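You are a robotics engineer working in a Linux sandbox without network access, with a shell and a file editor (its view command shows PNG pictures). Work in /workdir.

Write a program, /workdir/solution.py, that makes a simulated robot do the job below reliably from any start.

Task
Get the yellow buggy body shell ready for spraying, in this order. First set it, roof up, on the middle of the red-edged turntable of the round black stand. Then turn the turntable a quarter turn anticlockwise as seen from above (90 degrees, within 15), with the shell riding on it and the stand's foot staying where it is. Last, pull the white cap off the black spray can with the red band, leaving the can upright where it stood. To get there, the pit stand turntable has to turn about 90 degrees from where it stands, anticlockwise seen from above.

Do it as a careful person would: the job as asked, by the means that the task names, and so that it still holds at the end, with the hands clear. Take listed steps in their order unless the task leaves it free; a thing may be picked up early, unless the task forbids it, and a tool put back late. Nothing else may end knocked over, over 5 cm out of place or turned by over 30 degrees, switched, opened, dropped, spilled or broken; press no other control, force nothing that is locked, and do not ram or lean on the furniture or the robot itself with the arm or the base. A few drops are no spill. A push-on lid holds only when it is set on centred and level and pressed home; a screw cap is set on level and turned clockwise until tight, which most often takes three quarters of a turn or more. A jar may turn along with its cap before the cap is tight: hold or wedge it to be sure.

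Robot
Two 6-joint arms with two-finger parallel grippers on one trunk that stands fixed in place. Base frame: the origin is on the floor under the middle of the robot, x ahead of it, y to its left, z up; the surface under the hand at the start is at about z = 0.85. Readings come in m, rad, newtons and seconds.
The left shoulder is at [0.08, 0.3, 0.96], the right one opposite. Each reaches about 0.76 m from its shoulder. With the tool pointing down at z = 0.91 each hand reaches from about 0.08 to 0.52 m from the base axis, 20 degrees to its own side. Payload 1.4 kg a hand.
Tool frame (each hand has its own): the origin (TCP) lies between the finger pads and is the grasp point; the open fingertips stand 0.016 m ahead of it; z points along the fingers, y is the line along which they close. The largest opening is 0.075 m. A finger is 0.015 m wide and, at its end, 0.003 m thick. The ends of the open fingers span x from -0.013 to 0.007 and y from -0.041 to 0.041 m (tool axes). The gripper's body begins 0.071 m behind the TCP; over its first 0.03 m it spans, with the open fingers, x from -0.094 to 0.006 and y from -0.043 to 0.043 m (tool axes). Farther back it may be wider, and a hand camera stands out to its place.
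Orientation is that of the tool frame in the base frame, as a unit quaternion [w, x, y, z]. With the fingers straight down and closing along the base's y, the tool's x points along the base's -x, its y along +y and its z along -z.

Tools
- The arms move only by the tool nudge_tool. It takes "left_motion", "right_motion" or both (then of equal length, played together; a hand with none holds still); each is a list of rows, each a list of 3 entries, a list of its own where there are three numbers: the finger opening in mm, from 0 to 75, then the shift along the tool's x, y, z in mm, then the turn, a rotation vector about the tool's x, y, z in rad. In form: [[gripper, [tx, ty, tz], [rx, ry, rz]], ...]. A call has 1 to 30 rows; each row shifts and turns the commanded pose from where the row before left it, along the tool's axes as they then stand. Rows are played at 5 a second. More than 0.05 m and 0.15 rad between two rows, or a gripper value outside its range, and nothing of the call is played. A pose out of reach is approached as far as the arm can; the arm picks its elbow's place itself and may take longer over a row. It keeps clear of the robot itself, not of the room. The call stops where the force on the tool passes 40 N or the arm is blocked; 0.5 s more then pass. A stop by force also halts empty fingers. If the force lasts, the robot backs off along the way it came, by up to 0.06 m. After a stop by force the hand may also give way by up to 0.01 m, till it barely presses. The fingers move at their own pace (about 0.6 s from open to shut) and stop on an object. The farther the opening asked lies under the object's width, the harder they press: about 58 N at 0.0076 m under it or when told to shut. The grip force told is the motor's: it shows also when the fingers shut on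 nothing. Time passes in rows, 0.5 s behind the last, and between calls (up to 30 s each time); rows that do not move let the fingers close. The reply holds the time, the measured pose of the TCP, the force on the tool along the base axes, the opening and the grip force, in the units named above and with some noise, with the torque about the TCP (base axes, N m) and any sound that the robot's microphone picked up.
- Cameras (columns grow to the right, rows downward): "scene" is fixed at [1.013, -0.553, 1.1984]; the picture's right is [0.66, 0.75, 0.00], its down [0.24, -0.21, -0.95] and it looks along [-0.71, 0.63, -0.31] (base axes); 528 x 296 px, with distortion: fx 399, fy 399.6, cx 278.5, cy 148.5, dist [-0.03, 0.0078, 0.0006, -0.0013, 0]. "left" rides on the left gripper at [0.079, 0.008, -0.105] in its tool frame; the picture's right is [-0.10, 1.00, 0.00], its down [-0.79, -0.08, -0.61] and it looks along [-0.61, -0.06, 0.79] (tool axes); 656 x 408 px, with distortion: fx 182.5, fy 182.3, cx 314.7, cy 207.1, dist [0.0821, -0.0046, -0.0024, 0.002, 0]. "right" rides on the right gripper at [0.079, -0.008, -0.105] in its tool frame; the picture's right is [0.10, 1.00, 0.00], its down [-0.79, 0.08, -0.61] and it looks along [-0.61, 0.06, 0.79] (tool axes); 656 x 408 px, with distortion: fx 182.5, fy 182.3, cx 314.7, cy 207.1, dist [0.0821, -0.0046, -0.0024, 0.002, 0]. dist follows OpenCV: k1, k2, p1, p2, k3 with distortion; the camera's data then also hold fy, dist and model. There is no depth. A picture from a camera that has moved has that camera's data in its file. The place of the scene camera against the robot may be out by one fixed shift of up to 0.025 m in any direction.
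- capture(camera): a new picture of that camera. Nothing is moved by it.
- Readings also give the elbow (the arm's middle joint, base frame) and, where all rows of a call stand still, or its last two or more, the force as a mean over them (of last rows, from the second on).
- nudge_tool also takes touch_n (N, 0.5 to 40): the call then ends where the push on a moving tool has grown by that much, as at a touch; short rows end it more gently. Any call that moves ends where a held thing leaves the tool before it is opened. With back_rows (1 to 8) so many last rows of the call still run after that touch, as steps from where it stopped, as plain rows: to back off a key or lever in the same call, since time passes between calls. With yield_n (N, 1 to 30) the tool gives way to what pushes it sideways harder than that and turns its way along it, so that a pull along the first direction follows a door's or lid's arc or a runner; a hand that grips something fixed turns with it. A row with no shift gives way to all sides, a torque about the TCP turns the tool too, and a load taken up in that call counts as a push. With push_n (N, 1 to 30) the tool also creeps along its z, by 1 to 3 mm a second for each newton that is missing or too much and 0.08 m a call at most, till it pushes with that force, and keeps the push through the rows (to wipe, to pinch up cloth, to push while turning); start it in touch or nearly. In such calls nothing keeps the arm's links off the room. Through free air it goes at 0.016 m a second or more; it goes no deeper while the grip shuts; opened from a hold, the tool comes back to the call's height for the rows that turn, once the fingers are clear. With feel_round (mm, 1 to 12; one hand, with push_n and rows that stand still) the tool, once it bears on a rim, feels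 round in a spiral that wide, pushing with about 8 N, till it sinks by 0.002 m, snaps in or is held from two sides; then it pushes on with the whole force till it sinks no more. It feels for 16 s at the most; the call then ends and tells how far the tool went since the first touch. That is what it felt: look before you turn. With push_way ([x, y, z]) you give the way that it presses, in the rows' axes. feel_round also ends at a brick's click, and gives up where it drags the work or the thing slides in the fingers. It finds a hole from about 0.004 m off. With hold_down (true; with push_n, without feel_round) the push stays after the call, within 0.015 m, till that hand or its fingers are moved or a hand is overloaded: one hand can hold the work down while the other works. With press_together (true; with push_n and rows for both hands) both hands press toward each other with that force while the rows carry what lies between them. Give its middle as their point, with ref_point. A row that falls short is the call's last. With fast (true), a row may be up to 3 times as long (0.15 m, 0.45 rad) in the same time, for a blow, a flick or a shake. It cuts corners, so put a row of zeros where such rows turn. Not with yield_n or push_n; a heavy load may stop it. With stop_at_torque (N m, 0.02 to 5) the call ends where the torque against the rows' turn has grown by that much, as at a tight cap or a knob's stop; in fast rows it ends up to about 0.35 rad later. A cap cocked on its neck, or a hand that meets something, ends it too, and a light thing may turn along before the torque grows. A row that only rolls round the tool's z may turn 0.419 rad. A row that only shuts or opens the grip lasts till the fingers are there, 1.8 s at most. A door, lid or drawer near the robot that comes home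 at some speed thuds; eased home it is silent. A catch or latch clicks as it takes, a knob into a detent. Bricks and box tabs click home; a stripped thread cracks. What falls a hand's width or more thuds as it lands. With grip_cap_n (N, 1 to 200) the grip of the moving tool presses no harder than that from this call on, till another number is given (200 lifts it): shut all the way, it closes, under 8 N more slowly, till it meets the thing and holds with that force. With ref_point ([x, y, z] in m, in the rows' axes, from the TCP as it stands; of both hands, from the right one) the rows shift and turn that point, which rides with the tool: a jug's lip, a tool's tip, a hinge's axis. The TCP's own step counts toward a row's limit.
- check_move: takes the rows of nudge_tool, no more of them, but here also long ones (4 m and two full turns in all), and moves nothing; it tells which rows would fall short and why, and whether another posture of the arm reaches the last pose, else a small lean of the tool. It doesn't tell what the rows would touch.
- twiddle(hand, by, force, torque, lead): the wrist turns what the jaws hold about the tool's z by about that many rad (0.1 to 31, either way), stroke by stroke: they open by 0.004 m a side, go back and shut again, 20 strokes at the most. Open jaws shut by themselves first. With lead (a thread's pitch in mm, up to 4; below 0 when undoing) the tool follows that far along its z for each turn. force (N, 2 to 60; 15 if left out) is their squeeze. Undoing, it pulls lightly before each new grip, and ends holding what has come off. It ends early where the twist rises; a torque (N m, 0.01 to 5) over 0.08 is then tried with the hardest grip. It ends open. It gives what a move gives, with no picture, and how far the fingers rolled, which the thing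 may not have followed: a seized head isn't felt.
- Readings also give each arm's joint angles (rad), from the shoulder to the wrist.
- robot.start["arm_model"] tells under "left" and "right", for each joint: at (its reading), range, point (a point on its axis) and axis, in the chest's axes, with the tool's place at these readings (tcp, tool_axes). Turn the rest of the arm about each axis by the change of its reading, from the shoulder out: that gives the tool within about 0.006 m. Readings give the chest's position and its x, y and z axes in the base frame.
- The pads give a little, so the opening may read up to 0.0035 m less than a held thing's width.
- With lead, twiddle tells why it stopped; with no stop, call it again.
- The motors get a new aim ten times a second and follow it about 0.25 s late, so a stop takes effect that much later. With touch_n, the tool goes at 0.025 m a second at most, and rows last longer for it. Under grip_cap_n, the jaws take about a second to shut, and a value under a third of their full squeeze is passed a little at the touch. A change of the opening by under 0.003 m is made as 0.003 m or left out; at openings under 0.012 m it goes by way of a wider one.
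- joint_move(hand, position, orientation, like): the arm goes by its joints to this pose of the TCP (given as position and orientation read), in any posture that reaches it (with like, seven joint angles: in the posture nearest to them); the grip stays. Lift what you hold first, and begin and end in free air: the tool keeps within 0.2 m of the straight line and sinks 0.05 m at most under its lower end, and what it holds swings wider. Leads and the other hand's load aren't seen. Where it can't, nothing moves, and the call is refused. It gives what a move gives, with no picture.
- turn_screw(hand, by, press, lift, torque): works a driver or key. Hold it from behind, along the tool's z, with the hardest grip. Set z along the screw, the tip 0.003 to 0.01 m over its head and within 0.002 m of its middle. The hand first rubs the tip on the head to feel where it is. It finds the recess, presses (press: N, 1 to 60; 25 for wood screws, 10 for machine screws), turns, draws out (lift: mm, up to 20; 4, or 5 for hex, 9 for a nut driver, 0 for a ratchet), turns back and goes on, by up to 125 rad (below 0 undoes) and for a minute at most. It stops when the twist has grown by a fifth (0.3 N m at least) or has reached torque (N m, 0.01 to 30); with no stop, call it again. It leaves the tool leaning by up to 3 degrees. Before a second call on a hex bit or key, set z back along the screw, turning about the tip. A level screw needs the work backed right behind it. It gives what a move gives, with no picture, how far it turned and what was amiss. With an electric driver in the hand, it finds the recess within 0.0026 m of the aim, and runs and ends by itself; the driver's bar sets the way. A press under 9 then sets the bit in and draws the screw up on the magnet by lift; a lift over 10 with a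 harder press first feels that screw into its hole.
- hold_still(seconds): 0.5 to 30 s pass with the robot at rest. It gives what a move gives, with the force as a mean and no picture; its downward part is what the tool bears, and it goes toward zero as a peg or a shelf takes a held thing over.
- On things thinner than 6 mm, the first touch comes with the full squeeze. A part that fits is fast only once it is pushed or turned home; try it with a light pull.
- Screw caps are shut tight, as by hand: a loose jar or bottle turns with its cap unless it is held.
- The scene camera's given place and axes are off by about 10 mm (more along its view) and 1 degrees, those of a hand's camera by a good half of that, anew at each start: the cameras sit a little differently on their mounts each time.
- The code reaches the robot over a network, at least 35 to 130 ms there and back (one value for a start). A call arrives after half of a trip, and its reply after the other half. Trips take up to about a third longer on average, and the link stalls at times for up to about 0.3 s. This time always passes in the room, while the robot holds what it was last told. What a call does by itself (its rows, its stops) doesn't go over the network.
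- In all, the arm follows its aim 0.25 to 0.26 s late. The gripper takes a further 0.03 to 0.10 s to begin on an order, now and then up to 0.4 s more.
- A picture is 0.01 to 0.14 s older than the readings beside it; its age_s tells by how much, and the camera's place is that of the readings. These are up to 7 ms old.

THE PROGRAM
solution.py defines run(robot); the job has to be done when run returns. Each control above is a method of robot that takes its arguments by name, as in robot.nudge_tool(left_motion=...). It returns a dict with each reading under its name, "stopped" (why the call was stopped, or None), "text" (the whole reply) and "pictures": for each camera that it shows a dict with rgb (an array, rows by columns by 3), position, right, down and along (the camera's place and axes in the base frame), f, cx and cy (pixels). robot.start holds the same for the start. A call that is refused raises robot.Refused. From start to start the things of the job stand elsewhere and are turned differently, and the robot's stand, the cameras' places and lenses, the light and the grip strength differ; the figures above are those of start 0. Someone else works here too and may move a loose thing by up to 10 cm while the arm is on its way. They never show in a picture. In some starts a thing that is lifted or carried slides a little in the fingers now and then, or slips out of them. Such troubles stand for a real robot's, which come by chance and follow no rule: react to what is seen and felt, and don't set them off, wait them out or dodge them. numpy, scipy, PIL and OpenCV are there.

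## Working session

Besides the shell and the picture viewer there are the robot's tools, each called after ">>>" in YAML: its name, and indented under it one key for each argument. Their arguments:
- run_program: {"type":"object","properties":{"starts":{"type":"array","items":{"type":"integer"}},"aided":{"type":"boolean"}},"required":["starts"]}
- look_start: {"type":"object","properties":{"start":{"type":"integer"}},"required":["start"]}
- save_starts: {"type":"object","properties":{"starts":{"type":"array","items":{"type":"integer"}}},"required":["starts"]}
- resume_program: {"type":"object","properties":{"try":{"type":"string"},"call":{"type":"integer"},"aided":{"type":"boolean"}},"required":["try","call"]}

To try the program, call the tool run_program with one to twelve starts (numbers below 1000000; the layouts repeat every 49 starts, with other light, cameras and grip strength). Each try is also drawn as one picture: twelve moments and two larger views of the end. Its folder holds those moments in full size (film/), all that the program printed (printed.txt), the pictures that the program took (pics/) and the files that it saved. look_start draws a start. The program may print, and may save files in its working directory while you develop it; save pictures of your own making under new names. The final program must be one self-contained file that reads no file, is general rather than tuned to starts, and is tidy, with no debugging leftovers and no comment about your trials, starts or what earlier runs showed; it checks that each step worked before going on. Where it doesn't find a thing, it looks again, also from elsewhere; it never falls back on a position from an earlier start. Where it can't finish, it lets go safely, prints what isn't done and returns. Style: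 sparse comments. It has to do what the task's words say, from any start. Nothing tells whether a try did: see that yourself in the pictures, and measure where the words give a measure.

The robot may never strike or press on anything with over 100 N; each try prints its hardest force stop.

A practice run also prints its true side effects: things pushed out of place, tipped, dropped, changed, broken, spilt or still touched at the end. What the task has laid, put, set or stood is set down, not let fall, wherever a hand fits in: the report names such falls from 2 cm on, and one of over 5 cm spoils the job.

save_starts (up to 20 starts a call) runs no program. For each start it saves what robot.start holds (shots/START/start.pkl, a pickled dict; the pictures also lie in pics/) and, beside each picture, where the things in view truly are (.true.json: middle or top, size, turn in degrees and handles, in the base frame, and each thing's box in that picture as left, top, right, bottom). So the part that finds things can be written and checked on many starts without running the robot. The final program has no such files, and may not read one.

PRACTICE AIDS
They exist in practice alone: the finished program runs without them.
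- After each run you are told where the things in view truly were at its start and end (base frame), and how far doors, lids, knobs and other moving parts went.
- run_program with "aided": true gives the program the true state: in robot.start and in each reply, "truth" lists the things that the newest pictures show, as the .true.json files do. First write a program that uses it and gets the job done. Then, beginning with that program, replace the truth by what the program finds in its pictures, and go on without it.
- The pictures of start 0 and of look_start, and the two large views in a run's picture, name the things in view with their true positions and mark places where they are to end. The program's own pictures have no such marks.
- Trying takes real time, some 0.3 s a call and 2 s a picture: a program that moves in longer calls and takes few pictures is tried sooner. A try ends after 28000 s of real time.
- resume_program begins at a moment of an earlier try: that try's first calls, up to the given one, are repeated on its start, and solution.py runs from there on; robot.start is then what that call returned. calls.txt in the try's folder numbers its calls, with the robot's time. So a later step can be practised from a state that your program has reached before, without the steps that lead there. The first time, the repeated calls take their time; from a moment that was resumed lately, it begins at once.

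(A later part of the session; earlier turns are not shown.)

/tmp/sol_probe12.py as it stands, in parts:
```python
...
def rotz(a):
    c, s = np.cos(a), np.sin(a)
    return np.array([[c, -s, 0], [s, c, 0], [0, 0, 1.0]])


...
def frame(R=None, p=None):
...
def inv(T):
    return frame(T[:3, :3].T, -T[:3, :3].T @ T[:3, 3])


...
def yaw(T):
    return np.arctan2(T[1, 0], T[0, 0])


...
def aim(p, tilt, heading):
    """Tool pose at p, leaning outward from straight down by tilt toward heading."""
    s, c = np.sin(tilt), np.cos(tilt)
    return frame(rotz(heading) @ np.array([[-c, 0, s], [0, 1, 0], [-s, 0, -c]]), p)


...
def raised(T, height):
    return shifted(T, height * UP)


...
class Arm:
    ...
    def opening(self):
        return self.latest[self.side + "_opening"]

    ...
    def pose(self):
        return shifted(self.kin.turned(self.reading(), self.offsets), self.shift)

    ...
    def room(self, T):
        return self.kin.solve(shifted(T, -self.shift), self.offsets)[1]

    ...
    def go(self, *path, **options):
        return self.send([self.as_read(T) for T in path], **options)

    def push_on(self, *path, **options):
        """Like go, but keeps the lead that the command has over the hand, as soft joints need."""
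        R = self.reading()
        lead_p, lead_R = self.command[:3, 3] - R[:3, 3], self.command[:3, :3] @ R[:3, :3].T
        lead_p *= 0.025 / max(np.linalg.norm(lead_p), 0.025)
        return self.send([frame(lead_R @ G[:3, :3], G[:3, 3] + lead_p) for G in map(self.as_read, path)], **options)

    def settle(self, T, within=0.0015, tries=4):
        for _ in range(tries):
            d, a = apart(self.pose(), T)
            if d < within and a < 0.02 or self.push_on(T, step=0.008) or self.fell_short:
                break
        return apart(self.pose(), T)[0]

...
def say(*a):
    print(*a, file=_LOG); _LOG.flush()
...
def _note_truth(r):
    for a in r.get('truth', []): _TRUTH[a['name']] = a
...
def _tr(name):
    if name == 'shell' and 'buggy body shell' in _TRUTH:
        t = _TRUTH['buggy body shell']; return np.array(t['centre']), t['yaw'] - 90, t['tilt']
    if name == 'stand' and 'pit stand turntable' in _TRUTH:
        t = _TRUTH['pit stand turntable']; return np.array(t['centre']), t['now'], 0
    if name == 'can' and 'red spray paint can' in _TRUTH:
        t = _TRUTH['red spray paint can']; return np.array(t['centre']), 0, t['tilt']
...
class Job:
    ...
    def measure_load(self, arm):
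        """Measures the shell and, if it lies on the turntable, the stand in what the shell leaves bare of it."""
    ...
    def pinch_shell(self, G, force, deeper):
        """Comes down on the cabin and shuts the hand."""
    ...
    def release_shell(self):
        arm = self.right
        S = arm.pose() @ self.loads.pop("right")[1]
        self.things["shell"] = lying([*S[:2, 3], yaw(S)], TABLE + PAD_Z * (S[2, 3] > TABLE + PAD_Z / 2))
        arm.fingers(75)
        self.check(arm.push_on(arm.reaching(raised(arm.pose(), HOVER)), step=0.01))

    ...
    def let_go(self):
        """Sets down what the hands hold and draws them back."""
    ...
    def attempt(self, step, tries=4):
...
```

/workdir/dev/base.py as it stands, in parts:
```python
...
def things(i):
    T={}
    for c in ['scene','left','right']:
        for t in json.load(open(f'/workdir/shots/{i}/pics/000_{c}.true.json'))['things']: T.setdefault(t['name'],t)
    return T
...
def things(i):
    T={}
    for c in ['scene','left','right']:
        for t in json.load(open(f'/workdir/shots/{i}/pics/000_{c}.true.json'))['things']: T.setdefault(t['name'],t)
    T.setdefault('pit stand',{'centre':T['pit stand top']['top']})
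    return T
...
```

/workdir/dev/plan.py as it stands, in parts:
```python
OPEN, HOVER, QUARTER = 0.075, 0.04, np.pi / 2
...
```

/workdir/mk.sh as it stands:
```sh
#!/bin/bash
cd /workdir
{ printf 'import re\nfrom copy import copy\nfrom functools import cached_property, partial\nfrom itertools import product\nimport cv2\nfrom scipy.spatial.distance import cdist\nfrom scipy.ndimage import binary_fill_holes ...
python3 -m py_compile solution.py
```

```bash
cd /workdir; cat dev/plan.py
```

```text
OPEN, HOVER, QUARTER = 0.075, 0.04, np.pi / 2
ARM_SPACE = 0.03  # the robot keeps its arms about this much farther apart than they need
ASIDE = [(0.04, 0), (0.04, 0.05), (0.09, 0.02), (0.09, 0.1), (0.03, 0.16), (0.15, 0.08), (0.15, 0.2), (0.22, 0.16)]


def leg(arm, A, B):
    """Poses from A to B: on the straight line if that is within reach, or else joint by joint."""
    path = spaced(A, B, 0.025, 0.1)
    least = min(0, arm.room(A), arm.room(B))
    if min(map(arm.room, path)) < least - 1e-6:
        a, b = arm.joints(A), arm.joints(B)
        path = [shifted(arm.kin.tool(a + (b - a) * u), arm.shift) for u in np.linspace(0, 1, 2 * len(path) + 1)[1:-1]] + [B]
    return path


def route(bench, arm, goal, load=None, space=0.025):
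    """The shortest of some ways to the goal that keeps the arm clear, and its load (name, pose in the hand) clear and over the bench."""
    start, other = arm.pose(), arm.other.balls(arm.other.pose(), arm.other.opening())
    length = lambda A, B: np.dot(apart(A, B), [1, 0.08])
    edge, random = min(bench.front() + 0.04, start[0, 3], goal[0, 3]), np.random.default_rng(0)

    def gap(T):
        balls = arm.balls(T, arm.opening())
        if not load:
            return min(bench.gap(balls), ball_gap(balls, other) - ARM_SPACE)
        balls = np.vstack([balls, outline(load[0], T @ load[1])])
        return min(bench.gap(balls, **{load[0]: None}), ball_gap(balls, other) - ARM_SPACE, T[0, 3] - edge + space)

    def clearance(A, B):
        worst = 0
        for T in leg(arm, A, B):
            wanted = min(space, *(g + 0.25 * length(T, E) for E, g in ends))
            worst = min(worst, gap(T) - wanted, T[2, 3] + 0.02 - min(start[2, 3], goal[2, 3]))
            if worst <= best:
                break
        return worst

    def stops(E, spread):
        inward = -rotz(arm.outward(E[:3, 3]))[:, 0]
        poses = [backed(E, 0.08)] + [shifted(E, up * UP + back * inward) for up, back in ASIDE]
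        if spread:
            poses += [shifted(arm.kin.tool(q), arm.shift) for q in random.normal(arm.joints(E), spread, (120, 7))]
        poses = [T for T in poses if arm.room(T) > 0.02 and T[2, 3] >= E[2, 3] - 0.005]
        return [(0, E)] + [(clearance(E, T), T) for T in poses]

    ends = [(start, gap(start) - 0.003), (goal, max(gap(goal), 0) - 0.003)]
    best, path = -0.012, None
    for spread in (0, 0.25, 0.45):
        ways = product(stops(start, spread), stops(goal, spread))
        for (a, A), (b, B) in sorted(ways, key=lambda v: length(start, v[0][1]) + length(v[0][1], v[1][1]) + length(v[1][1], goal)):
            worst = min(a, b, clearance(A, B)) if min(a, b) > best else best
            if worst > best:
                best, path = worst, leg(arm, start, A) + leg(arm, A, B) + leg(arm, B, goal)
            if best >= 0:
                break
        if best > -0.005:
            break
    if path is None:
        raise Failed(f"the {arm.side} arm finds no free way")
    return path


def vantages(bench, arm, names, heading=None, tilt=0.7, busy=()):
    """Poses from which the hand's camera has the whole of these things in view, best first; busy are balls to keep clear of."""
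    P = np.vstack([apply(bench.things[name], OUTLINES[name]) for name in names])
    centre, hidden = (P.max(0) + P.min(0)) / 2, cv2.dilate(arm.hidden(OPEN), np.ones((21, 21)))
    outward, mat = arm.outward(centre), CELLS[::10, ::10][bench.bare[::10, ::10]]
    other = np.vstack([arm.other.balls(arm.other.pose(), OPEN), *busy])
    found = []
    for side, lean, dip in product(np.radians(range(-60, 61, 20)), (0.3, 0.5, 0.7, 0.9, 1.1), (0.2, 0.3, 0.4, 0.5)):
        T = aim(np.zeros(3), lean, outward + side)
        for far in (0.2, 0.225, 0.25, 0.28, 0.32, 0.37, 0.43):
            V = shifted(T, centre - far * aim(centre, lean + dip, outward + side)[:3, 2] - apply(T, arm.mount[:3, 3]))
            px = arm.lens.project(P, V @ arm.mount)
            if not arm.lens.inside(px, 16).all() or sample(hidden, px).mean() > 0.03 or arm.room(V) < 0.1:
                continue
            balls, eye = arm.balls(V, OPEN), apply(V, arm.mount[:3, 3])
            lines = np.vstack([strung([*eye, 0], [*p, 0], 0.03) for p in P[::5]])
            if min(bench.gap(balls), ball_gap(balls, other) - ARM_SPACE) > 0.035 and eye[2] > TABLE + 0.11:
                blocked = bench.things_gap(lines, **dict.fromkeys(names)) < 0.005
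                off = abs(side if heading is None else wrap(outward + side - heading))
                near = mat[np.linalg.norm(mat - eye, axis=1) < min(2.8 * (eye[2] - TABLE), 0.36)]
                area = arm.lens.inside(arm.lens.project(near, V @ arm.mount)).sum() * (10 * CELL) ** 2
                from_behind = max(-unit((eye - centre)[:2]) @ bench.things["shell"][:2, 0], 0) ** 4 if "shell" in names else 0
                cost = far + 0.06 * off + 0.05 * abs(lean - tilt) + 0.15 * blocked + 6 * max(0.02 - area, 0) + 0.08 * from_behind
                found.append((cost + 0.05 * bench.whim() + 2 * bench.doubt * max(TABLE + 0.17 - eye[2], 0), V))
                break
    return [V for _, V in sorted(found, key=lambda t: t[0])]


# The shut fingers where they cross the turntable's edge: distance ahead of the TCP and half thickness.
BLADE = np.array([[0.0125, 0.0015], [0.01, 0.002], [0.007, 0.0025], [0.004, 0.003], [0.001, 0.004], [-0.005, 0.006]])
PUSH_Z = TABLE + 0.046


def pushing(P, corner, way, tilt, heading, slack=0.0):
    """Pose of the shut hand that touches the turntable P by a corner, so as to turn it this way round."""
    long_side = corner[0] * corner[1] * way < 0
    a = np.arctan2(corner[1], corner[0]) + yaw(P) - way * np.radians(np.arange(0, 45, 0.5))
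    ahead = rotz(heading)[:, 0]
    tcp = P[:3, 3] * [1, 1, 0] + UP * PUSH_Z - BLADE[0, 0] * ahead
    tcp = tcp + ((0.058 if long_side else 0.0605) + slack) * np.column_stack([np.cos(a), np.sin(a), 0 * a])
    free = (from_plate(apply(inv(P), tcp[:, None] + BLADE[:, :1] * ahead)) - BLADE[:, 1]).min(1) >= min(slack, 0.007) - 0.0005
    return aim(tcp[free.argmax()], tilt, heading) if free.any() else None


def plan_push(bench, arm, P, S, angle, short_side=8.0, least=-0.003):
    """Cost and poses of the best push that turns the turntable P, with the shell S on it, by this angle."""
    way, riding = np.sign(angle), inv(P) @ S
    stages = [P @ frame(rotz(a)) for a in np.linspace(0, angle, int(abs(angle) / 0.27) + 2)]
    headings = arm.outward(P[:3, 3]) + np.radians(np.arange(-75, 76, 15))
    swerve = abs(headings[:, None] - headings)
    swerve = np.where(swerve < 0.3, 0.3 * swerve, np.inf)
    best = (np.inf, None)
    for corner, tilt in product(product([-PLATE[0], PLATE[0]], [-PLATE[1], PLATE[1]]), (0.75, 0.9, 1.05)):
        handicap = 0 if corner[0] * corner[1] * way < 0 else short_side
        if from_shell(apply(inv(riding), [[*corner, PAD_Z]]))[0] < least + 0.005 or handicap >= best[0]:
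            continue

        def price(T, Q, reach=0.02):
            if T is None or arm.room(T) < reach:
                return np.inf
            balls = arm.balls(T, 0)
            gap = bench.gap(balls, stand=None, foot=Q, shell=None)
            graze = (from_shell(apply(inv(Q @ riding), balls[:, :3])) - balls[:, 3]).min()
            return np.exp(2 - min(gap, graze) / 0.004) + 0.1 / (1 + 10 * arm.room(T)) if gap > 0.002 and graze > least else np.inf

        entry = [pushing(P, corner, way, tilt, h, 0.01) for h in headings]
        total = np.array([price(T, P) + (0 if T is None else price(raised(T, HOVER), P, 0)) for T in entry])
        total += handicap + 40 * max(tilt - 0.85, 0) ** 2
        paths = [[T] for T in entry]
        for k, Q in enumerate(stages):
            turning = total + (swerve if k else np.where(swerve == 0, 0, np.inf))
            total, before = turning.min(1), turning.argmin(1)
            poses = [pushing(Q, corner, way, tilt, h) if t < best[0] else None for h, t in zip(headings, total)]
            total = total + [price(T, Q) for T in poses]
            paths = [paths[i] + [T] for i, T in zip(before, poses)]
        leave = [pushing(Q, corner, way, tilt, h, 0.01) if t < best[0] else None for h, t in zip(headings, total)]
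        total = total + [price(T, Q) + (0 if T is None else price(raised(T, HOVER), Q, 0)) for T in leave]
        if total.min() < best[0]:
            best = (total.min(), paths[total.argmin()] + [leave[total.argmin()]])
    return best


GRIP_PLACE, DRAG_PLACE, BALANCE, CARRY_HEIGHT = -0.012, -0.018, 0.011, 0.022
ALIGNING = 0.1  # shutting fingers turn the lying shell into line with them by about this much at most
HOLD_TILTS = (0.15, 0.25, 0.35, 0.45, 0.55, 0.65, 0.75, 0.85, 0.92, 0.98, 1.04, 1.09, 1.15, 1.2)


def margin(bench, arm, path, **changes):
    """The less of the open hand's clearance and of its reach to spare, along these poses."""
    room = min(map(arm.room, path))
    return room if room < 0 else min(0.1 * room, *(bench.gap(arm.balls(T, OPEN), **changes) for T in path))


def descent(G, height=HOVER):
    return [raised(G, height), raised(G, height / 2), G]


def shell_holds(bench, arm, S, place=GRIP_PLACE, skew=0.0, roll=0.0, steepest=1.2):
    """The holds by the cabin that the hand can take on the shell where it lies."""
    cabin = frame(rot([roll, 0, 0]), [place, 0, 0.0425 + 0.012 * abs(roll)])
    holds = [cabin @ aim(np.zeros(3), tilt, end + skew) for tilt in HOLD_TILTS if tilt <= steepest for end in (0, np.pi)]
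    return [H for H in holds if margin(bench, arm, [S @ T for T in descent(H)], shell=None if skew or roll else S) > 0.004]


def sweep(S, P, angle):
    """Where the shell S passes while the turntable P turns by this angle, and a little more."""
    turns = np.linspace(-0.1 * np.sign(angle), angle + 0.12 * np.sign(angle), 24)
    return np.vstack([outline("shell", P @ frame(rotz(a)) @ inv(P) @ S) for a in turns])


def resting_places(bench, arm, P, angle):
    """Poses for the shell on the turntable P from which it can be turned by this angle, each with a cost.

    The hollow shell stands on its rim and is heavy at the tail, so it has to lie across the pad and a little forward.
    """
    places = []
    for a in np.radians(np.add.outer([0, 180], np.arange(40, 141, 10)).ravel()):
        S = P @ lying([0, 0, a], PAD_Z) @ frame(p=[BALANCE, 0, 0])
        gap = bench.things_gap(sweep(S, P, angle), shell=None, stand=None)
        if gap > 0.008:
            slant = 10 * max(abs(np.cos(a)) - 0.3, 0) ** 2
            places.append((slant + np.exp(3 - gap / 0.004) + plan_push(bench, arm, P, S, angle, np.inf, 0.002)[0], S))
    return [(cost, S) for cost, S in places if np.isfinite(cost)]


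def plan_carry(bench, arm, S, places):
    """The hold on the shell and its pose on the turntable, or None if no one hold serves for both places."""
    best = (np.inf, None)
    for H, (cost, D) in product(shell_holds(bench, arm, S), places):
        cost += 3 * (tilt_of(H) - 0.7) ** 2 + 0.2 * abs(wrap(yaw(D) - yaw(S))) + 0.5 * bench.whim()
        if cost < best[0]:
            path = [arm.reaching(T, most) for T, most in zip(descent(D @ H), (0.15, 0.12, 0.09))]
            spare, pitch = margin(bench, arm, path, shell=D), np.mean([tilt_of(T) - tilt_of(H) for T in path])
            cost += 0.15 / min(arm.room(S @ H), arm.room(path[2])) + 100 * pitch + np.exp(2 - spare / 0.003) if spare > 0.004 else np.inf
            best = min(best, (cost, (H, D)), key=lambda t: t[0])
    return best[1]


def run_up(bench, arm, H, D):
    """The shell's pose beside the stand from which it comes to D lengthwise, or None if there is no room for that."""
    P, heading = bench.things["stand"], heading_of(D @ H)
    most = np.clip(wrap(np.arctan2(*(P - bench.things["shell"])[1::-1, 3]) - heading), -0.5, 0.5)
    for turn in np.linspace(most, 0, 4):
        S = frame(rotz(turn) @ D[:3, :3], [*(P[:3, 3] - 0.18 * rotz(heading + turn)[:, 0])[:2], D[2, 3]])
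        path = [S] + spaced(S, D, 0.04, 1)[:-1]
        gap = min(bench.gap(outline("shell", T), shell=None) for T in path)
        if S[0, 3] > bench.front() + 0.04 and min(gap, margin(bench, arm, [T @ H for T in path[:-1]], shell=None)) > 0.014:
            return S
    return None


def plan_drag(bench, arm, S, places):
    """Hand poses that pinch the shell, askew if need be, and slide it over bare mat to where it can be carried from."""
    depth, pivot = bench.free_depth("shell"), frame(p=[DRAG_PLACE, 0, 0])
    is_free = lambda path: all(depth(apply(T, OUTLINES["shell"])).min() > 0.004 for T in path)
    slant = lambda M: abs(np.sin(yaw(M) - arm.outward(M[:3, 3])))
    ends = [lying([S[0, 3] + dx, S[1, 3] + dy, yaw(S) + np.radians(turn)], TABLE)
            for dx, dy, turn in product(np.arange(-0.14, 0.03, 0.02), np.arange(-0.06, 0.07, 0.02), range(-90, 91, 15))]
    ends = [M for M in ends if slant(M) < 0.72 and is_free([M])]
    ends.sort(key=lambda M: across(M, S) + 0.01 * apart(M, S)[1] + 0.1 * slant(M) + 2 * max(across(M, frame(p=arm.kin.base)) - 0.55, 0))
    served = {}
    for skew, roll in sorted(product(np.radians(range(-40, 41, 10)), (0, -0.15, 0.15, -0.3, 0.3)), key=lambda g: g[0] ** 2 + 12 * g[1] ** 2):
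        A = S @ pivot @ frame(rotz(np.clip(skew, -ALIGNING, ALIGNING))) @ inv(pivot)
        holds = [inv(A) @ S @ H for H in shell_holds(bench, arm, S, DRAG_PLACE, skew, roll, 0.92) if arm.room(S @ H) > 0.08]
        if not holds or not is_free(spaced(S, A, 0.01, 0.1)):
            continue
        for k, M in enumerate(ends[:150]):
            via = frame(A[:3, :3], M[:3, 3])
            path = spaced(A, via, 0.015, 0.15) + spaced(via, M, 0.015, 0.15)
            if served.get(k, True) and is_free(path):
                spare = lambda H: margin(bench, arm, descent(M @ H) + [T @ H for T in path], shell=None)
                H = max(holds, key=spare)
                if spare(H) > 0.004:
                    served[k] = plan_carry(bench, arm, M, places)
                    if served[k]:
                        return [T @ H for T in (A, via, M)]
    return None


def plan_shell(bench, right, left):
    """A plan to carry the shell to the turntable and None, or None and one to slide it first; None if there is neither."""
    S, P = bench.things["shell"], bench.things["stand"]
    for pusher in (right, left):
        places = resting_places(bench, pusher, P, QUARTER)
        carry = plan_carry(bench, right, S, places)
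        drag = plan_drag(bench, right, S, places) if places and not carry and S[2, 3] == TABLE else None
        if carry or drag:
            return carry, drag
    return None


def turning_room(bench, right, left, D, angle):
    """Balls that fill the room needed to turn the turntable, with the shell at D, by this angle."""
    P = bench.things["stand"]
    for arm in (right, left):
        path = plan_push(bench, arm, P, D, angle)[1]
        if path:
            return np.vstack([sweep(D, P, angle)] + [arm.balls(T, 0) for T in path])
    return None


BODY_HOLD, CAP_HOLD, STANDOFF = 0.112, 0.181, 0.08


def approach(G):
    return [backed(G, STANDOFF), backed(G, STANDOFF / 2), G]


def can_holds(bench, arm, C, *others):
    """Nearly level holds on the can's body that also serve at its other places, each with its margin."""
    found = []
    for a in np.radians(range(-80, 31, 8)):
        for tilt in (1.55, 1.47, 1.39):
            H = backed(aim(UP * BODY_HOLD, tilt, arm.outward(C[:3, 3]) + a), 0.003)
            spare = min(margin(bench, arm, approach(T @ H) + [raised(T @ H, 0.02)], can=None) for T in (C, *others))
            if spare > 0.008:
                found.append((min(spare, 0.05 * (tilt - 1.2)), H))
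                break
    return found


def plan_uncap(bench, left, right, C, home, steepest=1.5):
    """Holds on the can at C, on its body for the left hand and on its cap for the right; or None."""
    if right.room(aim(C[:3, 3] + UP * CAP_HOLD, steepest, right.outward(C[:3, 3]))) < 0.1:
        return None
    bodies = [(m, G, left.balls(C @ G, OPEN)) for m, G in can_holds(bench, left, C, home)]
    best = (np.inf, None)
    for tilt, a in product(np.arange(0.9, steepest + 0.01, 0.1), np.radians(range(-30, 61, 10))):
        H = aim(UP * CAP_HOLD, tilt, right.outward(C[:3, 3]) + a)
        path = approach(C @ H) + [raised(C @ H, 0.04)]
        spare = margin(bench, right, path, can=None)
        if spare > 0.006:
            balls = np.vstack([right.balls(T, OPEN) for T in path[1:3]])
            for m, G, holder in bodies:
                gap = ball_gap(balls, holder)
                cost = 4 * max(tilt - 1, 0) ** 2 + sum(np.exp(1 - g / 0.008) for g in (gap, spare, m)) + 0.7 * bench.whim()
                best = min(best, (cost if gap > 0.004 else np.inf, (G, H)), key=lambda t: t[0])
    return best[1]


def can_shifts(bench, C):
    """Places near the can, nearest first, that it can be moved to over bare mat."""
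    depth = bench.free_depth("can")
    steps = np.arange(-0.135, 0.136, 0.015)
    for d in sorted(product(steps, steps, [0]), key=np.linalg.norm)[1:]:
        M = shifted(C, d)
        path = spaced(C, M, 0.01, 1)
        if all(depth(T[None, :3, 3])[0] > CAN_RADIUS + 0.004 for T in path) and bench.things_gap(outline("can", M), can=None) > 0.03:
            yield M


CAP_DOWN_TILT = 0.95


def plan_cap_place(bench, arm, height, busy):
    """The hand's pose that sets the cap, held at this height over its rim, on the nearest roomy patch of mat."""
    spots = CELLS[::8, ::8].reshape(-1, 3)
    free = bench.free_depth()
    depth = free(spots)
    cost = np.linalg.norm((spots - arm.pose()[:3, 3])[:, :2], axis=1) - 6 * np.minimum(depth, 0.075)
    for i in np.argsort(cost):
        if depth[i] > CAN_RADIUS + 0.012:
            for a in (0, -0.35, 0.35, -0.7, 0.7):
                T = aim(spots[i] + UP * height, CAP_DOWN_TILT, arm.outward(spots[i]) + a)
                behind = T[:3, 3] - np.outer(np.arange(0.04, 0.17, 0.02), unit(T[:3, 2] * [1, 1, 0]))
                on_mat = behind[behind[:, 0] > bench.front() + 0.03]
                if (free(on_mat) > 0.02).all() and min(map(arm.room, descent(T, 0.07))) > 0.1:
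                    balls = np.vstack([arm.balls(U, OPEN) for U in descent(T, 0.07)] + [outline("cap", frame(p=spots[i]))])
                    if min(bench.things_gap(balls), ball_gap(balls, busy) - ARM_SPACE) > 0.03:
                        return T
    raise Failed("no free place for the cap")
```

```bash
cd /workdir; cat dev/arm.py dev/bench.py
```

```text
class Failed(Exception):
    pass


def read_pose(reply, side):
    w, x, y, z = reply[side + "_orientation"]
    return frame(Rotation.from_quat([x, y, z, w]).as_matrix(), reply[side + "_position"])


def between(A, B, u):
    return frame(A[:3, :3] @ rot(u * rotvec(A[:3, :3].T @ B[:3, :3])), A[:3, 3] + u * (B[:3, 3] - A[:3, 3]))


def apart(A, B):
    return np.linalg.norm(A[:3, 3] - B[:3, 3]), np.linalg.norm(rotvec(A[:3, :3].T @ B[:3, :3]))


def spaced(A, B, step, turn):
    d, a = apart(A, B)
    n = max(1, int(np.ceil(max(d / step, a / turn) - 1e-6)))
    return [between(A, B, i / n) for i in range(1, n + 1)]


def aim(p, tilt, heading):
    """Tool pose at p, leaning outward from straight down by tilt toward heading."""
    s, c = np.sin(tilt), np.cos(tilt)
    return frame(rotz(heading) @ np.array([[-c, 0, s], [0, 1, 0], [-s, 0, -c]]), p)


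def tilt_of(T):
    return np.arccos(-T[2, 2])


def heading_of(T):
    return np.arctan2(-T[0, 1], T[1, 1])


def backed(T, distance):
    return shifted(T, -distance * T[:3, 2])


def raised(T, height):
    return shifted(T, height * UP)


# How far the joints' readings and the arm's height may be out; and the height and turn that the mat shows.
READING_SPREAD = np.r_[np.radians([0.8, 0.6, 0.01, 0.3, 2.0, 1.5, 3.4]), 0.002]
LEVEL_SPREAD = np.r_[0.0016, np.radians([0.3, 0.3, 0.3])]


class Arm:
    """One arm. Its poses are true ones: the readings, put right by what its camera has seen of the mat."""

    def __init__(self, robot, side, latest):
        self.robot, self.side, self.latest, self.other = robot, side, latest, None
        start = robot.start
        self.kin = Kinematics(start["arm_model"][side], frame(np.array(start["chest axes"]).T, start["chest position"]))
        self.command = self.reading()
        self.grip = min(75.0, 1000 * self.opening() + 1)
        self.offsets, self.shift = np.zeros(7), np.zeros(3)
        self.clues, self.spread = [], np.diag(READING_SPREAD ** 2)
        self.lens = View(start["pictures"][side])
        self.given_mount = inv(self.reading()) @ self.lens.pose
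        self.shots, self.fell_short = [], False
        self.dbg_miss = np.zeros(4)
        self.first_sight = self.sight(self.lens)

    def reading(self):
        return read_pose(self.latest, self.side)

    def opening(self):
        return self.latest[self.side + "_opening"]

    def force(self):
        return np.array(self.latest[self.side + "_force"])

    def pose(self):
        return shifted(self.kin.turned(self.reading(), self.offsets), self.shift)

    def as_read(self, T):
        return self.kin.turned(shifted(T, -self.shift), -self.offsets)

    def joints(self, T):
        return self.kin.solve(shifted(T, -self.shift))[0]

    def room(self, T):
        return self.kin.solve(shifted(T, -self.shift), self.offsets)[1]

    def reaching(self, T, most=0.15):
        """The pose T, leaning outward by as much more as it takes to reach it."""
        leaning = (T @ frame(rot([0, -a, 0])) for a in np.arange(0, most + 0.001, 0.015))
        return next((U for U in leaning if self.room(U) > 0.1), T)

    def outward(self, p):
        return np.arctan2(*(p - self.kin.base)[1::-1])

    def balls(self, T, opening):
        return np.vstack([hand_balls(T, opening), arm_balls(self.kin.links(self.joints(T))[0] + self.shift)])

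    def hidden(self, opening):
        return cv2.dilate(paint(self.lens, hand_parts(opening), self.mount), np.ones((7, 7)))

    def sight(self, view, calibrate=True):
        if calibrate and len(self.shots) < 6:
            self.shots.append((view, self.opening()))
            self.mount = fit_mount(self.shots, self.given_mount)[0]
        camera, area = level(view, self.pose() @ self.mount)
        agrees = area > 0.006 and self.learn(camera, min(area / 0.02, 1))
        pose = self.pose() @ self.mount
        if agrees and area > 0.011:
            pose = frame(camera[:3, :3], [*pose[:2, 3], camera[2, 3]])
        self.dbg = (area, agrees)
        return Sight(view, pose, self.hidden(self.opening()), agrees and area > 0.011)

    def learn(self, camera, weight):
        """Fits the errors of the readings to this camera pose and to earlier ones; tells whether it agrees with them."""
        def miss(x):
            C = raised(self.kin.turned(self.reading(), x[:7]), x[7]) @ self.mount
            return weight * np.r_[camera[2, 3] - C[2, 3], rotvec(camera[:3, :3] @ C[:3, :3].T)] / LEVEL_SPREAD

        x, before = np.r_[self.offsets, self.shift[2]], self.pose()
        J = np.column_stack([(miss(x) - miss(x + 1e-5 * e)) / 1e-5 for e in np.eye(8)])
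        self.dbg_miss = miss(x) / weight * LEVEL_SPREAD
        surprise = miss(x) @ np.linalg.solve(J @ self.spread @ J.T + np.eye(4), miss(x))
        self.clues = self.clues[-14:] + [np.column_stack([J, miss(x) + J @ x])]
        clues = np.array(self.clues)
        for k in range(4):
            misfit = ((clues @ np.r_[x, -1]) ** 2).sum(1)
            misfit[-1] = misfit[-1] if k else surprise
            trust = 1 / (1 + misfit / 40) ** 2
            N = np.einsum("n,nai,naj->ij", trust * np.r_[np.ones(len(clues) - 1), 3], clues, clues)
            self.spread = np.linalg.inv(N[:8, :8] + np.diag(READING_SPREAD ** -2))
            x = self.spread @ N[:8, 8]
        self.offsets, self.shift[2] = x[:7], x[7]
        self.shift[:2] += (before - self.pose())[:2, 3]
        return trust[-1] > 0.4

    def look(self, calibrate=False):
        return self.sight(View(self.robot.capture(camera=self.side)["pictures"][self.side]), calibrate)

    def send(self, commands, step=0.02, turn=0.08, rest=0, **options):
        """Moves the commanded pose through these poses; gives the reason if the arm was stopped."""
        poses = [self.command]
        for T in commands:
            poses += spaced(poses[-1], T, step, turn)
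        steps = [inv(A) @ B for A, B in zip(poses, poses[1:])] + [np.eye(4)] * rest
        rows = [[float(self.grip), (1000 * D[:3, 3]).tolist(), rotvec(D[:3, :3]).tolist()] for D in steps]
        self.command = poses[-1]
        for i in range(0, len(rows), 30):
            self.latest.update(self.robot.nudge_tool(**{self.side + "_motion": rows[i:i + 30]}, **options))
            # A row that falls short ends the call, and the command stays where the arm could get to.
            short = re.search(r"out of reach.*?\(row (\d+):.*?short by ([\d.]+) m", self.latest["text"])
            self.fell_short = bool(short)
            if short:
                A, B = (poses[min(i + int(short[1]) - k, len(poses) - 1)] for k in (0, 1))
                self.command = between(A, B, min(float(short[2]) / max(apart(A, B)[0], 1e-4), 1))
            if self.latest["stopped"]:
                self.command, self.other.command = self.reading(), self.other.reading()
            if short or self.latest["stopped"]:
                break
        return self.latest["stopped"]

    def go(self, *path, **options):
        return self.send([self.as_read(T) for T in path], **options)

    def push_on(self, *path, **options):
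        """Like go, but keeps the lead that the command has over the hand, as soft joints need."""
        R = self.reading()
        lead_p, lead_R = self.command[:3, 3] - R[:3, 3], self.command[:3, :3] @ R[:3, :3].T
        lead_p *= 0.025 / max(np.linalg.norm(lead_p), 0.025)
        return self.send([frame(lead_R @ G[:3, :3], G[:3, 3] + lead_p) for G in map(self.as_read, path)], **options)

    def settle(self, T, within=0.0015, tries=4):
        for _ in range(tries):
            d, a = apart(self.pose(), T)
            if d < within and a < 0.02 or self.push_on(T, step=0.008) or self.fell_short:
                break
        return apart(self.pose(), T)[0]

    def bearing(self, R, force, lead):
        """The command that exerts this force at the read pose R, or as much of it as this lead gives."""
        return self.kin.bearing(R, force * min(1, lead / apart(R, self.kin.bearing(R, force))[0]))

    def fingers(self, width, rest=2, **options):
        self.grip = width
        self.send([], rest=rest, **options)
        return self.opening()
WALL_SPACE, SILL_SPACE, SILL_Z = 0.21, 0.14, 1.07
CAP_HEIGHT = CAP_Z[1] - CAP_Z[0]
WING_POINTS = np.array(list(product(np.linspace(-0.1035, -0.077, 5), np.linspace(-0.0435, 0.0435, 15), (0.026, 0.035, 0.043))))
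SHELL_TREE = cKDTree(np.vstack([SKIN.reshape(-1, 3), WING_POINTS]))
OUTLINES = {
    "shell": np.vstack([SKIN[0, ::3, ::24].reshape(-1, 3), SKIN[1, ::6, 12], WING_POINTS[WING_POINTS[:, 2] != 0.035][::3], *WING[1:]]),
    "stand": np.vstack([circle(FOOT_RADIUS, 0, 16)[0], rectangle(PLATE, PAD_Z, [-1, 0, 1])[0]]),
    "can": np.vstack([circle(CAN_RADIUS, z, 12)[0] for z in np.linspace(0, CAP_Z[1], 6)]),
    "cap": np.vstack([circle(CAN_RADIUS, z, 16)[0] for z in (0, CAP_HEIGHT)])}


def beyond(*overshoots):
    """Signed distance from a solid, given how far points lie beyond each of its bounds."""
    d = np.array(overshoots)
    return np.sqrt((np.maximum(d, 0) ** 2).sum(0)) + np.minimum(d.max(0), 0)


def from_post(P, radius, top):
    return beyond(np.hypot(P[..., 0], P[..., 1]) - radius, P[..., 2] - top)


def from_plate(P):
    return beyond(abs(P[..., 0]) - PLATE[0], abs(P[..., 1]) - PLATE[1], abs(P[..., 2] - PAD_Z + 0.005) - 0.005)


def from_foot(P):
    return np.minimum(from_post(P, FOOT_RADIUS, 0.012), from_post(P, 0.022, PLATE_Z[0]))


def from_stand(P):
    return np.minimum(from_foot(P), from_plate(P))


def from_shell(P):
    d = beyond(abs(P[:, 0]) - 0.104, abs(P[:, 1]) - 0.05, abs(P[:, 2] - 0.023) - 0.023)
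    near = d < 0.045
    d[near] = SHELL_TREE.query(P[near])[0]
    return d


SHAPES = {"shell": from_shell, "stand": from_stand, "foot": from_foot,
          "can": partial(from_post, radius=CAN_RADIUS, top=CAP_Z[1]), "cap": partial(from_post, radius=CAN_RADIUS, top=CAP_HEIGHT)}


def outline(name, T):
    P = apply(T, OUTLINES[name])
    return np.column_stack([P, np.zeros(len(P))])


def ball_gap(A, B):
    return (cdist(A[:, :3], B[:, :3]) - A[:, 3:] - B[:, 3]).min()


class Bench:
    """What is known of the bench: the poses of the things on it and where its mat lies bare."""

    def __init__(self):
        self.things, self.eyes = {}, {}
        self.bare = np.zeros(CELLS.shape[:2], bool)
        self.left_end = 0.3
        self.doubt, self.random = 0, np.random.default_rng(0)

    def whim(self):
        """A random cost that makes plans come out differently after a failure."""
        return self.doubt * self.random.random()

    def changed(self, **changes):
        """A bench like this one, with other poses for some things, or None to leave them out."""
        other = copy(self)
        other.things = {name: T for name, T in {**self.things, **changes}.items() if T is not None}
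        return other

    def note(self, sight, keep=True):
        if sight.levelled:
            self.left_end = MAT_Y[sight.bare.any(0)].max(initial=self.left_end)
            self.bare |= keep & (sight.bare > 0)

    def front(self):
        return MAT_X[self.bare.any(1)].min(initial=1)

    def footprint(self, name, margin, shadow=False):
        """Cells of the mat under a thing, with a margin; and those that it hid from the last look at it."""
        P = apply(self.things[name], OUTLINES[name])
        if shadow:
            eye = self.eyes[name]
            P = np.vstack([P, P + (P - eye) * np.minimum((P[:, 2:] - TABLE) / np.maximum(eye[2] - P[:, 2:], 1e-3), 0.4)])
        mask = cv2.fillConvexPoly(np.zeros(self.bare.shape, np.uint8), cv2.convexHull(on_map(P).round().astype(np.int32)), 1)
        return cv2.distanceTransform(1 - mask, cv2.DIST_L2, 3) * CELL <= margin

    def free_depth(self, *lifted):
        """Gives a function for how deep points lie within free mat; the places of the lifted things count as free."""
        free = self.bare.copy()
        for name in lifted:
            free |= self.footprint(name, 0.016, shadow=name == "shell")
        for name in self.things.keys() - set(lifted):
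            free &= ~self.footprint(name, 0)
        free = cv2.morphologyEx(free.astype(np.uint8), cv2.MORPH_CLOSE, np.ones((3, 3)))
        depth = cv2.distanceTransform(np.pad(free[1:-1, 1:-1], 1), cv2.DIST_L2, 3) * CELL
        return lambda P: sample(depth, on_map(P))

    def things_gap(self, balls, **changes):
        """Least distance of the balls from the things."""
        return min([(SHAPES[name](apply(inv(T), balls[:, :3])) - balls[:, 3]).min()
                    for name, T in self.changed(**changes).things.items()], default=1.0)

    def gap(self, balls, **changes):
        """The same with the bench top, and with the wall and the window's sill beyond the bench's left end."""
        y, z = self.left_end - balls[:, 1], balls[:, 2]
        bounds = np.min([z - TABLE, y + WALL_SPACE, beyond(y + SILL_SPACE, SILL_Z - z)], axis=0)
        return min((bounds - balls[:, 3]).min(), self.things_gap(balls, **changes))
```

```bash
cd /workdir; cat > dev/probe15.py <<'EOF'
TRIALS = [(.04, .85), (.02, .85), (.04, .5), (.12, .5), (.04, .25), (.12, .25)] * 3
def run(robot):
    job = Job(robot); arm = job.right; job.attempt(job.survey); job.measure_load(arm)
    home = job.things['shell']; end = np.pi * (np.cos(yaw(home)) < 0); res = {}
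    for speed, tilt in TRIALS:
        try:
            S = job.things['shell']; H = frame(p=[-0.012, 0, 0.0425]) @ aim(np.zeros(3), tilt, end)
            if arm.room(raised(S @ H, HOVER)) < 0: res.setdefault((speed, tilt), []).append('reach'); continue
            job.pinch_shell(S @ H, 14, 0.002)
            G, held = arm.pose(), job.loads['right'][1]; dz = (G - S @ H)[2, 3]; ops = [arm.opening()]
            stopped = arm.push_on(raised(G, 0.022), step=0.012); ops.append(arm.opening())
            for turn in (0, 2.0, 0, 2.0, 0):
                if not stopped:
                    stopped = arm.go(raised(home @ frame(rotz(turn)) @ inv(held), 0.025), step=0.03, turn=speed); ops.append(arm.opening())
            _note_truth(robot.capture(camera='scene'))
            res.setdefault((speed, tilt), []).append(f"dz{1000 * dz:.0f} {1000 * ops[0]:.1f} " + ' '.join(f'{1000 * (b - a):.1f}' if abs(b - a) > 2e-4 else '.' for a, b in zip(ops, ops[1:])) + (' DROP' if stopped else f" t{_tr('shell')[2]}"))
            if not stopped: arm.settle(raised(home @ inv(held), 0.001), tries=3)
            job.release_shell()
            if stopped: job.measure_load(arm)
        except Failed as e:
            say('TROUBLE', e); job.let_go()
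            try: job.measure_load(arm)
            except Failed: break
    for k, v in res.items(): print(k, ' | '.join(v))
EOF
./mk.sh job probe15; cat shots/0/pics/*scene*.true.json 2>/dev/null | head -c 1500; ls shots | head -3; sed -n 1,40p dev/body.py
```

```text
{"time_s": 0.0, "things": [{"name": "buggy body shell", "centre": [0.542, -0.24, 0.872], "size": [0.098, 0.207, 0.044], "yaw": -157.0, "tilt": 0, "foot_top_z": [0.85, 0.895], "box": [175, 198, 273, 257]}, {"name": "pit stand top", "top": [0.52, -0.05, 0.902], "size": [0.07, 0.104], "yaw": -90.0}, {"name": "pit stand turntable", "centre": [0.52, -0.05, 0.897], "handles": [[0.468, -0.05, 0.897]], "moves": "turns", "axis": [0.0, 0.0, 1.0], "pivot": [0.52, -0.05, 0.85], "now": -0.0, "shut_open": [0.0, 360.0], "box": [279, 156, 347, 185]}, {"name": "red spray paint can", "centre": [0.548, 0.181, 0.939], "size": [0.066, 0.066, 0.179], "yaw": -96.0, "tilt": 0, "foot_top_z": [0.85, 1.029], "box": [376, 105, 412, 173]}, {"name": "lid", "centre": [0.548, 0.181, 1.023], "size": [0.066, 0.066, 0.051], "yaw": -96.0, "tilt": 0, "foot_top_z": [0.997, 1.049], "box": [382, 79, 415, 108]}, {"name": "pit stand", "centre": [0.52, -0.05, 0.871], "size": [0.124, 0.124, 0.042], "yaw": -90.0, "tilt": 0, "foot_top_z": [0.85, 0.892], "box": [280, 176, 343, 206]}, {"name": "kitchen scale tare button", "centre": [0.654, 0.185, 0.869], "handles": [[0.654, 0.185, 0.871]], "moves": "slides", "axis": [0.0, 0.0, -1.0], "now": -0.0, "shut_open": [0.0, 0.002], "box": [431, 170, 440, 174]}, {"name": "ribbed front wheel", "centre": [0.688, -0.352, 0.877], "size": [0.055, 0.055, 0.016], "yaw": -3.0, "tilt": 87, "foot_top_z": [0.85, 0.905], "box": [218, 263, 253, 307]}, {"name": "steering knuckle", "centre": [0.680
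1
10
def strung(a, b, gap):
    a, b = np.array(a, float), np.array(b, float)
    return a + (b - a) * np.linspace(0, 1, int(np.ceil(np.linalg.norm((b - a)[:3]) / gap)) + 1)[:, None]


def beads(*corners, gap=6):
    """Balls (x, y, z, radius, given in mm) along a line through these corners."""
    return np.vstack([strung(a, b, gap) for a, b in zip(corners, corners[1:])]) / 1000


FINGER_BALLS = np.vstack([
    beads((-6, 1, 12, 1), (0, 1, 16, 1), (5, 1, 15, 1), (3, 4, -11, 4), gap=4),
    beads((3, 4, -11, 4), (0, 16, -50, 7)), beads((0, 3, -11, 3), (2, 4, -52, 4), gap=10),
    beads((-6, 1, 12, 1), (-37, 3, -23, 3), gap=4), beads((-37, 3, -23, 3), (-58, 4, -42, 4), (-88, 5, -53, 5)),
    beads((-14, 5, -14, 5), (-26, 10, -48, 11), gap=10)])
BODY_BALLS = np.vstack([beads((-2, y, -69, 10), (-84, y, -69, 10), gap=14) for y in (-38, -13, 13, 38)]
                       + [beads((-44, 0, -95, 31), (-44, 0, -175, 31), gap=20), beads((-82, -12, -88, 14), (-82, 12, -88, 14), gap=12),
                          beads((-15, 0, -124, 6), (80, 0, -117, 9), gap=12), beads((84, -8, -112, 15), (84, 8, -112, 15), gap=16)])


def moved(T, balls):
    return np.column_stack([apply(T, balls[:, :3]), balls[:, 3]])


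def hand_balls(T, opening):
    finger = FINGER_BALLS + [0, opening / 2, 0, 0]
    return moved(T, np.vstack([finger, finger * [1, -1, 1, 1], BODY_BALLS]))


def arm_balls(joints):
    _, elbow, pitch, wrist = joints
    motor = wrist + 0.065 * unit(wrist - pitch)
    u = np.linspace(0, 1, 7)[:, None]
    return np.column_stack([np.vstack([elbow + (pitch - elbow) * u, pitch + (motor - pitch) * u]), np.full(14, 0.04)])
```

>>> run_program:
  starts: [88,85]
  aided: true

```text
start 88: the program ran to its end; ended at 910 s after 370 calls; force stops 0; side effects: none; picture: runs/055_start88/film.png
truly, at the start (base frame, m): buggy body shell middle [0.411, -0.358, 0.872], turned -158.0 degrees; pit stand top top [0.52, -0.05, 0.902], turned -90.0 degrees; pit stand turntable middle [0.52, -0.05, 0.897], turned to -0.0 degrees (shut 0.0, open 360.0); red spray paint can middle [0.379, 0.168, 0.939], turned -100.0 degrees; lid middle [0.379, 0.168, 1.023], turned -100.0 degrees; kitchen scale middle [0.74, 0.24, 0.859], turned -90.0 degrees; pliers middle [0.638, 0.008, 0.858], turned -84.0 degrees; pit stand middle [0.52, -0.05, 0.871], turned -90.0 degrees; ribbed front wheel middle [0.69, -0.5, 0.877], turned 0.0 degrees; front suspension arm middle [0.688, -0.463, 0.875], turned to -0.1 degrees (shut -2.0, open 11.0); tie rod middle [0.705, -0.468, 0.877], slid to -0.0 (shut -0.007, open 0.007); steering bellcrank middle [0.715, -0.434, 0.872], turned to -0.0 degrees (shut -25.0, open 25.0); steering bellcrank middle [0.714, -0.414, 0.872], turned to -0.0 degrees (shut -25.0, open 25.0); ribbed front wheel middle [0.688, -0.352, 0.877], turned -3.0 degrees; servo horn middle [0.739, -0.435, 0.873], turned to -0.0 degrees (shut -30.0, open 30.0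)
truly, at the end (base frame, m): buggy body shell middle [0.403, -0.368, 0.872], turned -106.0 degrees; pit stand top top [0.52, -0.05, 0.902], turned -90.0 degrees; pit stand turntable middle [0.52, -0.05, 0.897], turned to -0.0 degrees (shut 0.0, open 360.0); red spray paint can middle [0.379, 0.168, 0.939], turned -100.0 degrees; lid middle [0.379, 0.168, 1.023], turned -100.0 degrees; front suspension arm middle [0.686, -0.386, 0.875], turned to -0.1 degrees (shut -2.0, open 11.0); ribbed front wheel middle [0.688, -0.352, 0.877], turned -3.0 degrees; front suspension arm middle [0.688, -0.463, 0.875], turned to -0.1 degrees (shut -2.0, open 11.0); pit stand middle [0.52, -0.05, 0.871], turned -90.0 degrees; ribbed front wheel middle [0.69, -0.5, 0.877], turned 0.0 degrees; steering bellcrank middle [0.714, -0.414, 0.872], turned to -0.0 degrees (shut -25.0, open 25.0); tie rod middle [0.705, -0.468, 0.877], slid to -0.0 (shut -0.007, open 0.007); steering bellcrank middle [0.715, -0.434, 0.872], turned to -0.0 degrees (shut -25.0, open 25.0); servo horn middle [0.739, -0.435, 0.873], turned to -0.0 degrees (shut -30.0, open 30.0); servo lead middle [0.763, -0.384, 0.872]; servo tester switch middle [0.722, -0.161, 0.868], slid to 0.0 (shut 0.0, open 0.008)
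truly, parts that move: pit stand turntable turns from 0 (shut) to 360 (open) degrees: -0 at the start, -0 to -0 on the way, -0 at the end; front suspension arm turns from -2 (shut) to 11 (open) degrees: -0.1 at the start, -0.1 to -0.1 on the way, -0.1 at the end; tie rod slides from -7 (shut) to 7 (open) mm: -0 at the start, -0 to -0 on the way, -0 at the end; steering bellcrank turns from -25 (shut) to 25 (open) degrees: -0 at the start, -0 to -0 on the way, -0 at the end; steering bellcrank turns from -25 (shut) to 25 (open) degrees: -0 at the start, -0 to -0 on the way, -0 at the end; servo horn turns from -30 (shut) to 30 (open) degrees: -0 at the start, -0 to -0 on the way, -0 at the end; kitchen scale tare button slides from 0 (shut) to 2 (open) mm: -0 at the start, -0 to -0 on the way, -0 at the end; servo tester switch slides from 0 (shut) to 8 (open) mm: 0 at the start, 0 to 0 on the way, 0 at the end
(0.04, 0.85) dz-2 44.8 . . . -27.3 DROP | dz-4 45.8 . . -22.7 DROP | dz-3 45.5 . -1.8 . -1.4 . -19.9 DROP
(0.02, 0.85) dz-4 45.1 . . -31.1 DROP | dz-4 45.5 . -2.5 -0.3 . . -27.7 DROP | dz-4 44.8 . . . -21.4 DROP
(0.04, 0.5) dz-3 45.5 . -1.8 -22.0 DROP | dz-3 44.8 . -0.4 . . . . t0 | dz-3 45.1 . -19.6 DROP
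(0.12, 0.5) dz-3 45.1 . . -10.1 DROP | dz-3 45.1 . . . . . . t0 | dz-2 45.5 . . . -1.8 . . t2
(0.04, 0.25) dz-3 45.8 -2.8 . -1.4 -14.0 DROP | dz-3 45.5 . . . -16.1 DROP | dz-3 45.5 . . -13.0 DROP
(0.12, 0.25) dz-3 45.1 . -2.4 . . -0.4 . t9 | dz-3 45.8 -9.8 -28.3 DROP | dz-3 45.5 -25.6 DROP

start 85: the program ran to its end; ended at 555 s after 224 calls; force stops 0; side effects: none; picture: runs/055_start85/film.png
truly, at the start (base frame, m): buggy body shell middle [0.479, -0.268, 0.872], turned -153.0 degrees; pit stand top top [0.57, -0.05, 0.902], turned -90.0 degrees; pit stand turntable middle [0.57, -0.05, 0.897], turned to -0.0 degrees (shut 0.0, open 360.0); red spray paint can middle [0.574, 0.246, 0.939], turned 116.0 degrees; lid middle [0.574, 0.246, 1.023], turned 116.0 degrees; pit stand middle [0.57, -0.05, 0.871], turned -90.0 degrees; kitchen scale middle [0.79, 0.24, 0.859], turned -90.0 degrees; pliers middle [0.688, 0.008, 0.858], turned -84.0 degrees; ribbed front wheel middle [0.74, -0.5, 0.877], turned 0.0 degrees; front suspension arm middle [0.738, -0.463, 0.875], turned to -0.1 degrees (shut -2.0, open 11.0); front suspension arm middle [0.736, -0.386, 0.875], turned to -0.1 degrees (shut -2.0, open 11.0); steering bellcrank middle [0.765, -0.434, 0.872], turned to -0.0 degrees (shut -25.0, open 25.0); ribbed front wheel middle [0.738, -0.352, 0.877], turned -3.0 degrees; steering bellcrank middle [0.764, -0.414, 0.872], turned to -0.0 degrees (shut -25.0, open 25.0)
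truly, at the end (base frame, m): buggy body shell middle [0.475, -0.266, 0.872], turned -78.0 degrees; pit stand top top [0.57, -0.05, 0.902], turned -90.0 degrees; pit stand turntable middle [0.57, -0.05, 0.897], turned to -0.0 degrees (shut 0.0, open 360.0); red spray paint can middle [0.574, 0.246, 0.939], turned 116.0 degrees; pit stand middle [0.57, -0.05, 0.871], turned -90.0 degrees; lid middle [0.574, 0.246, 1.023], turned 116.0 degrees; ribbed front wheel middle [0.738, -0.352, 0.877], turned -3.0 degrees; front suspension arm middle [0.736, -0.386, 0.875], turned to -0.1 degrees (shut -2.0, open 11.0); servo tester switch middle [0.772, -0.161, 0.868], slid to 0.0 (shut 0.0, open 0.008); pliers middle [0.688, 0.008, 0.858], turned -84.0 degrees; servo tester knob middle [0.789, -0.165, 0.872], turned to -0.0 degrees (shut -70.0, open 70.0); servo tester middle [0.79, -0.165, 0.86], turned -90.0 degrees; steering bellcrank middle [0.764, -0.414, 0.872], turned to -0.0 degrees (shut -25.0, open 25.0); front suspension arm middle [0.738, -0.463, 0.875], turned to -0.1 degrees (shut -2.0, open 11.0); steering bellcrank middle [0.765, -0.434, 0.872], turned to -0.0 degrees (shut -25.0, open 25.0); ribbed front wheel middle [0.74, -0.5, 0.877], turned 0.0 degrees
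truly, parts that move: pit stand turntable turns from 0 (shut) to 360 (open) degrees: -0 at the start, -0 to -0 on the way, -0 at the end; front suspension arm turns from -2 (shut) to 11 (open) degrees: -0.1 at the start, -0.1 to -0.1 on the way, -0.1 at the end; front suspension arm turns from -2 (shut) to 11 (open) degrees: -0.1 at the start, -0.1 to -0.1 on the way, -0.1 at the end; steering bellcrank turns from -25 (shut) to 25 (open) degrees: -0 at the start, -0 to -0 on the way, -0 at the end; steering bellcrank turns from -25 (shut) to 25 (open) degrees: -0 at the start, -0 to -0 on the way, -0 at the end; kitchen scale tare button slides from 0 (shut) to 2 (open) mm: -0 at the start, -0 to -0 on the way, -0 at the end; servo tester switch slides from 0 (shut) to 8 (open) mm: 0 at the start, 0 to 0 on the way, 0 at the end; servo tester knob turns from -70 (shut) to 70 (open) degrees: -0 at the start, -0 to -0 on the way, -0 at the end
(0.04, 0.85) dz-2 45.5 -0.8 . -2.0 . . -19.8 DROP
(0.02, 0.85) dz-4 45.5 -1.0 -0.5 . . . -19.0 DROP
(0.04, 0.5) dz-2 45.7 . -1.0 . . . -2.2 t2
(0.12, 0.5) dz-2 45.2 . . . -16.5 DROP
(0.04, 0.25) dz-3 46.0 -1.5 -15.7 DROP
(0.12, 0.25) dz-3 45.2 . . -0.7 -0.8 -1.4 -16.8 DROP
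```

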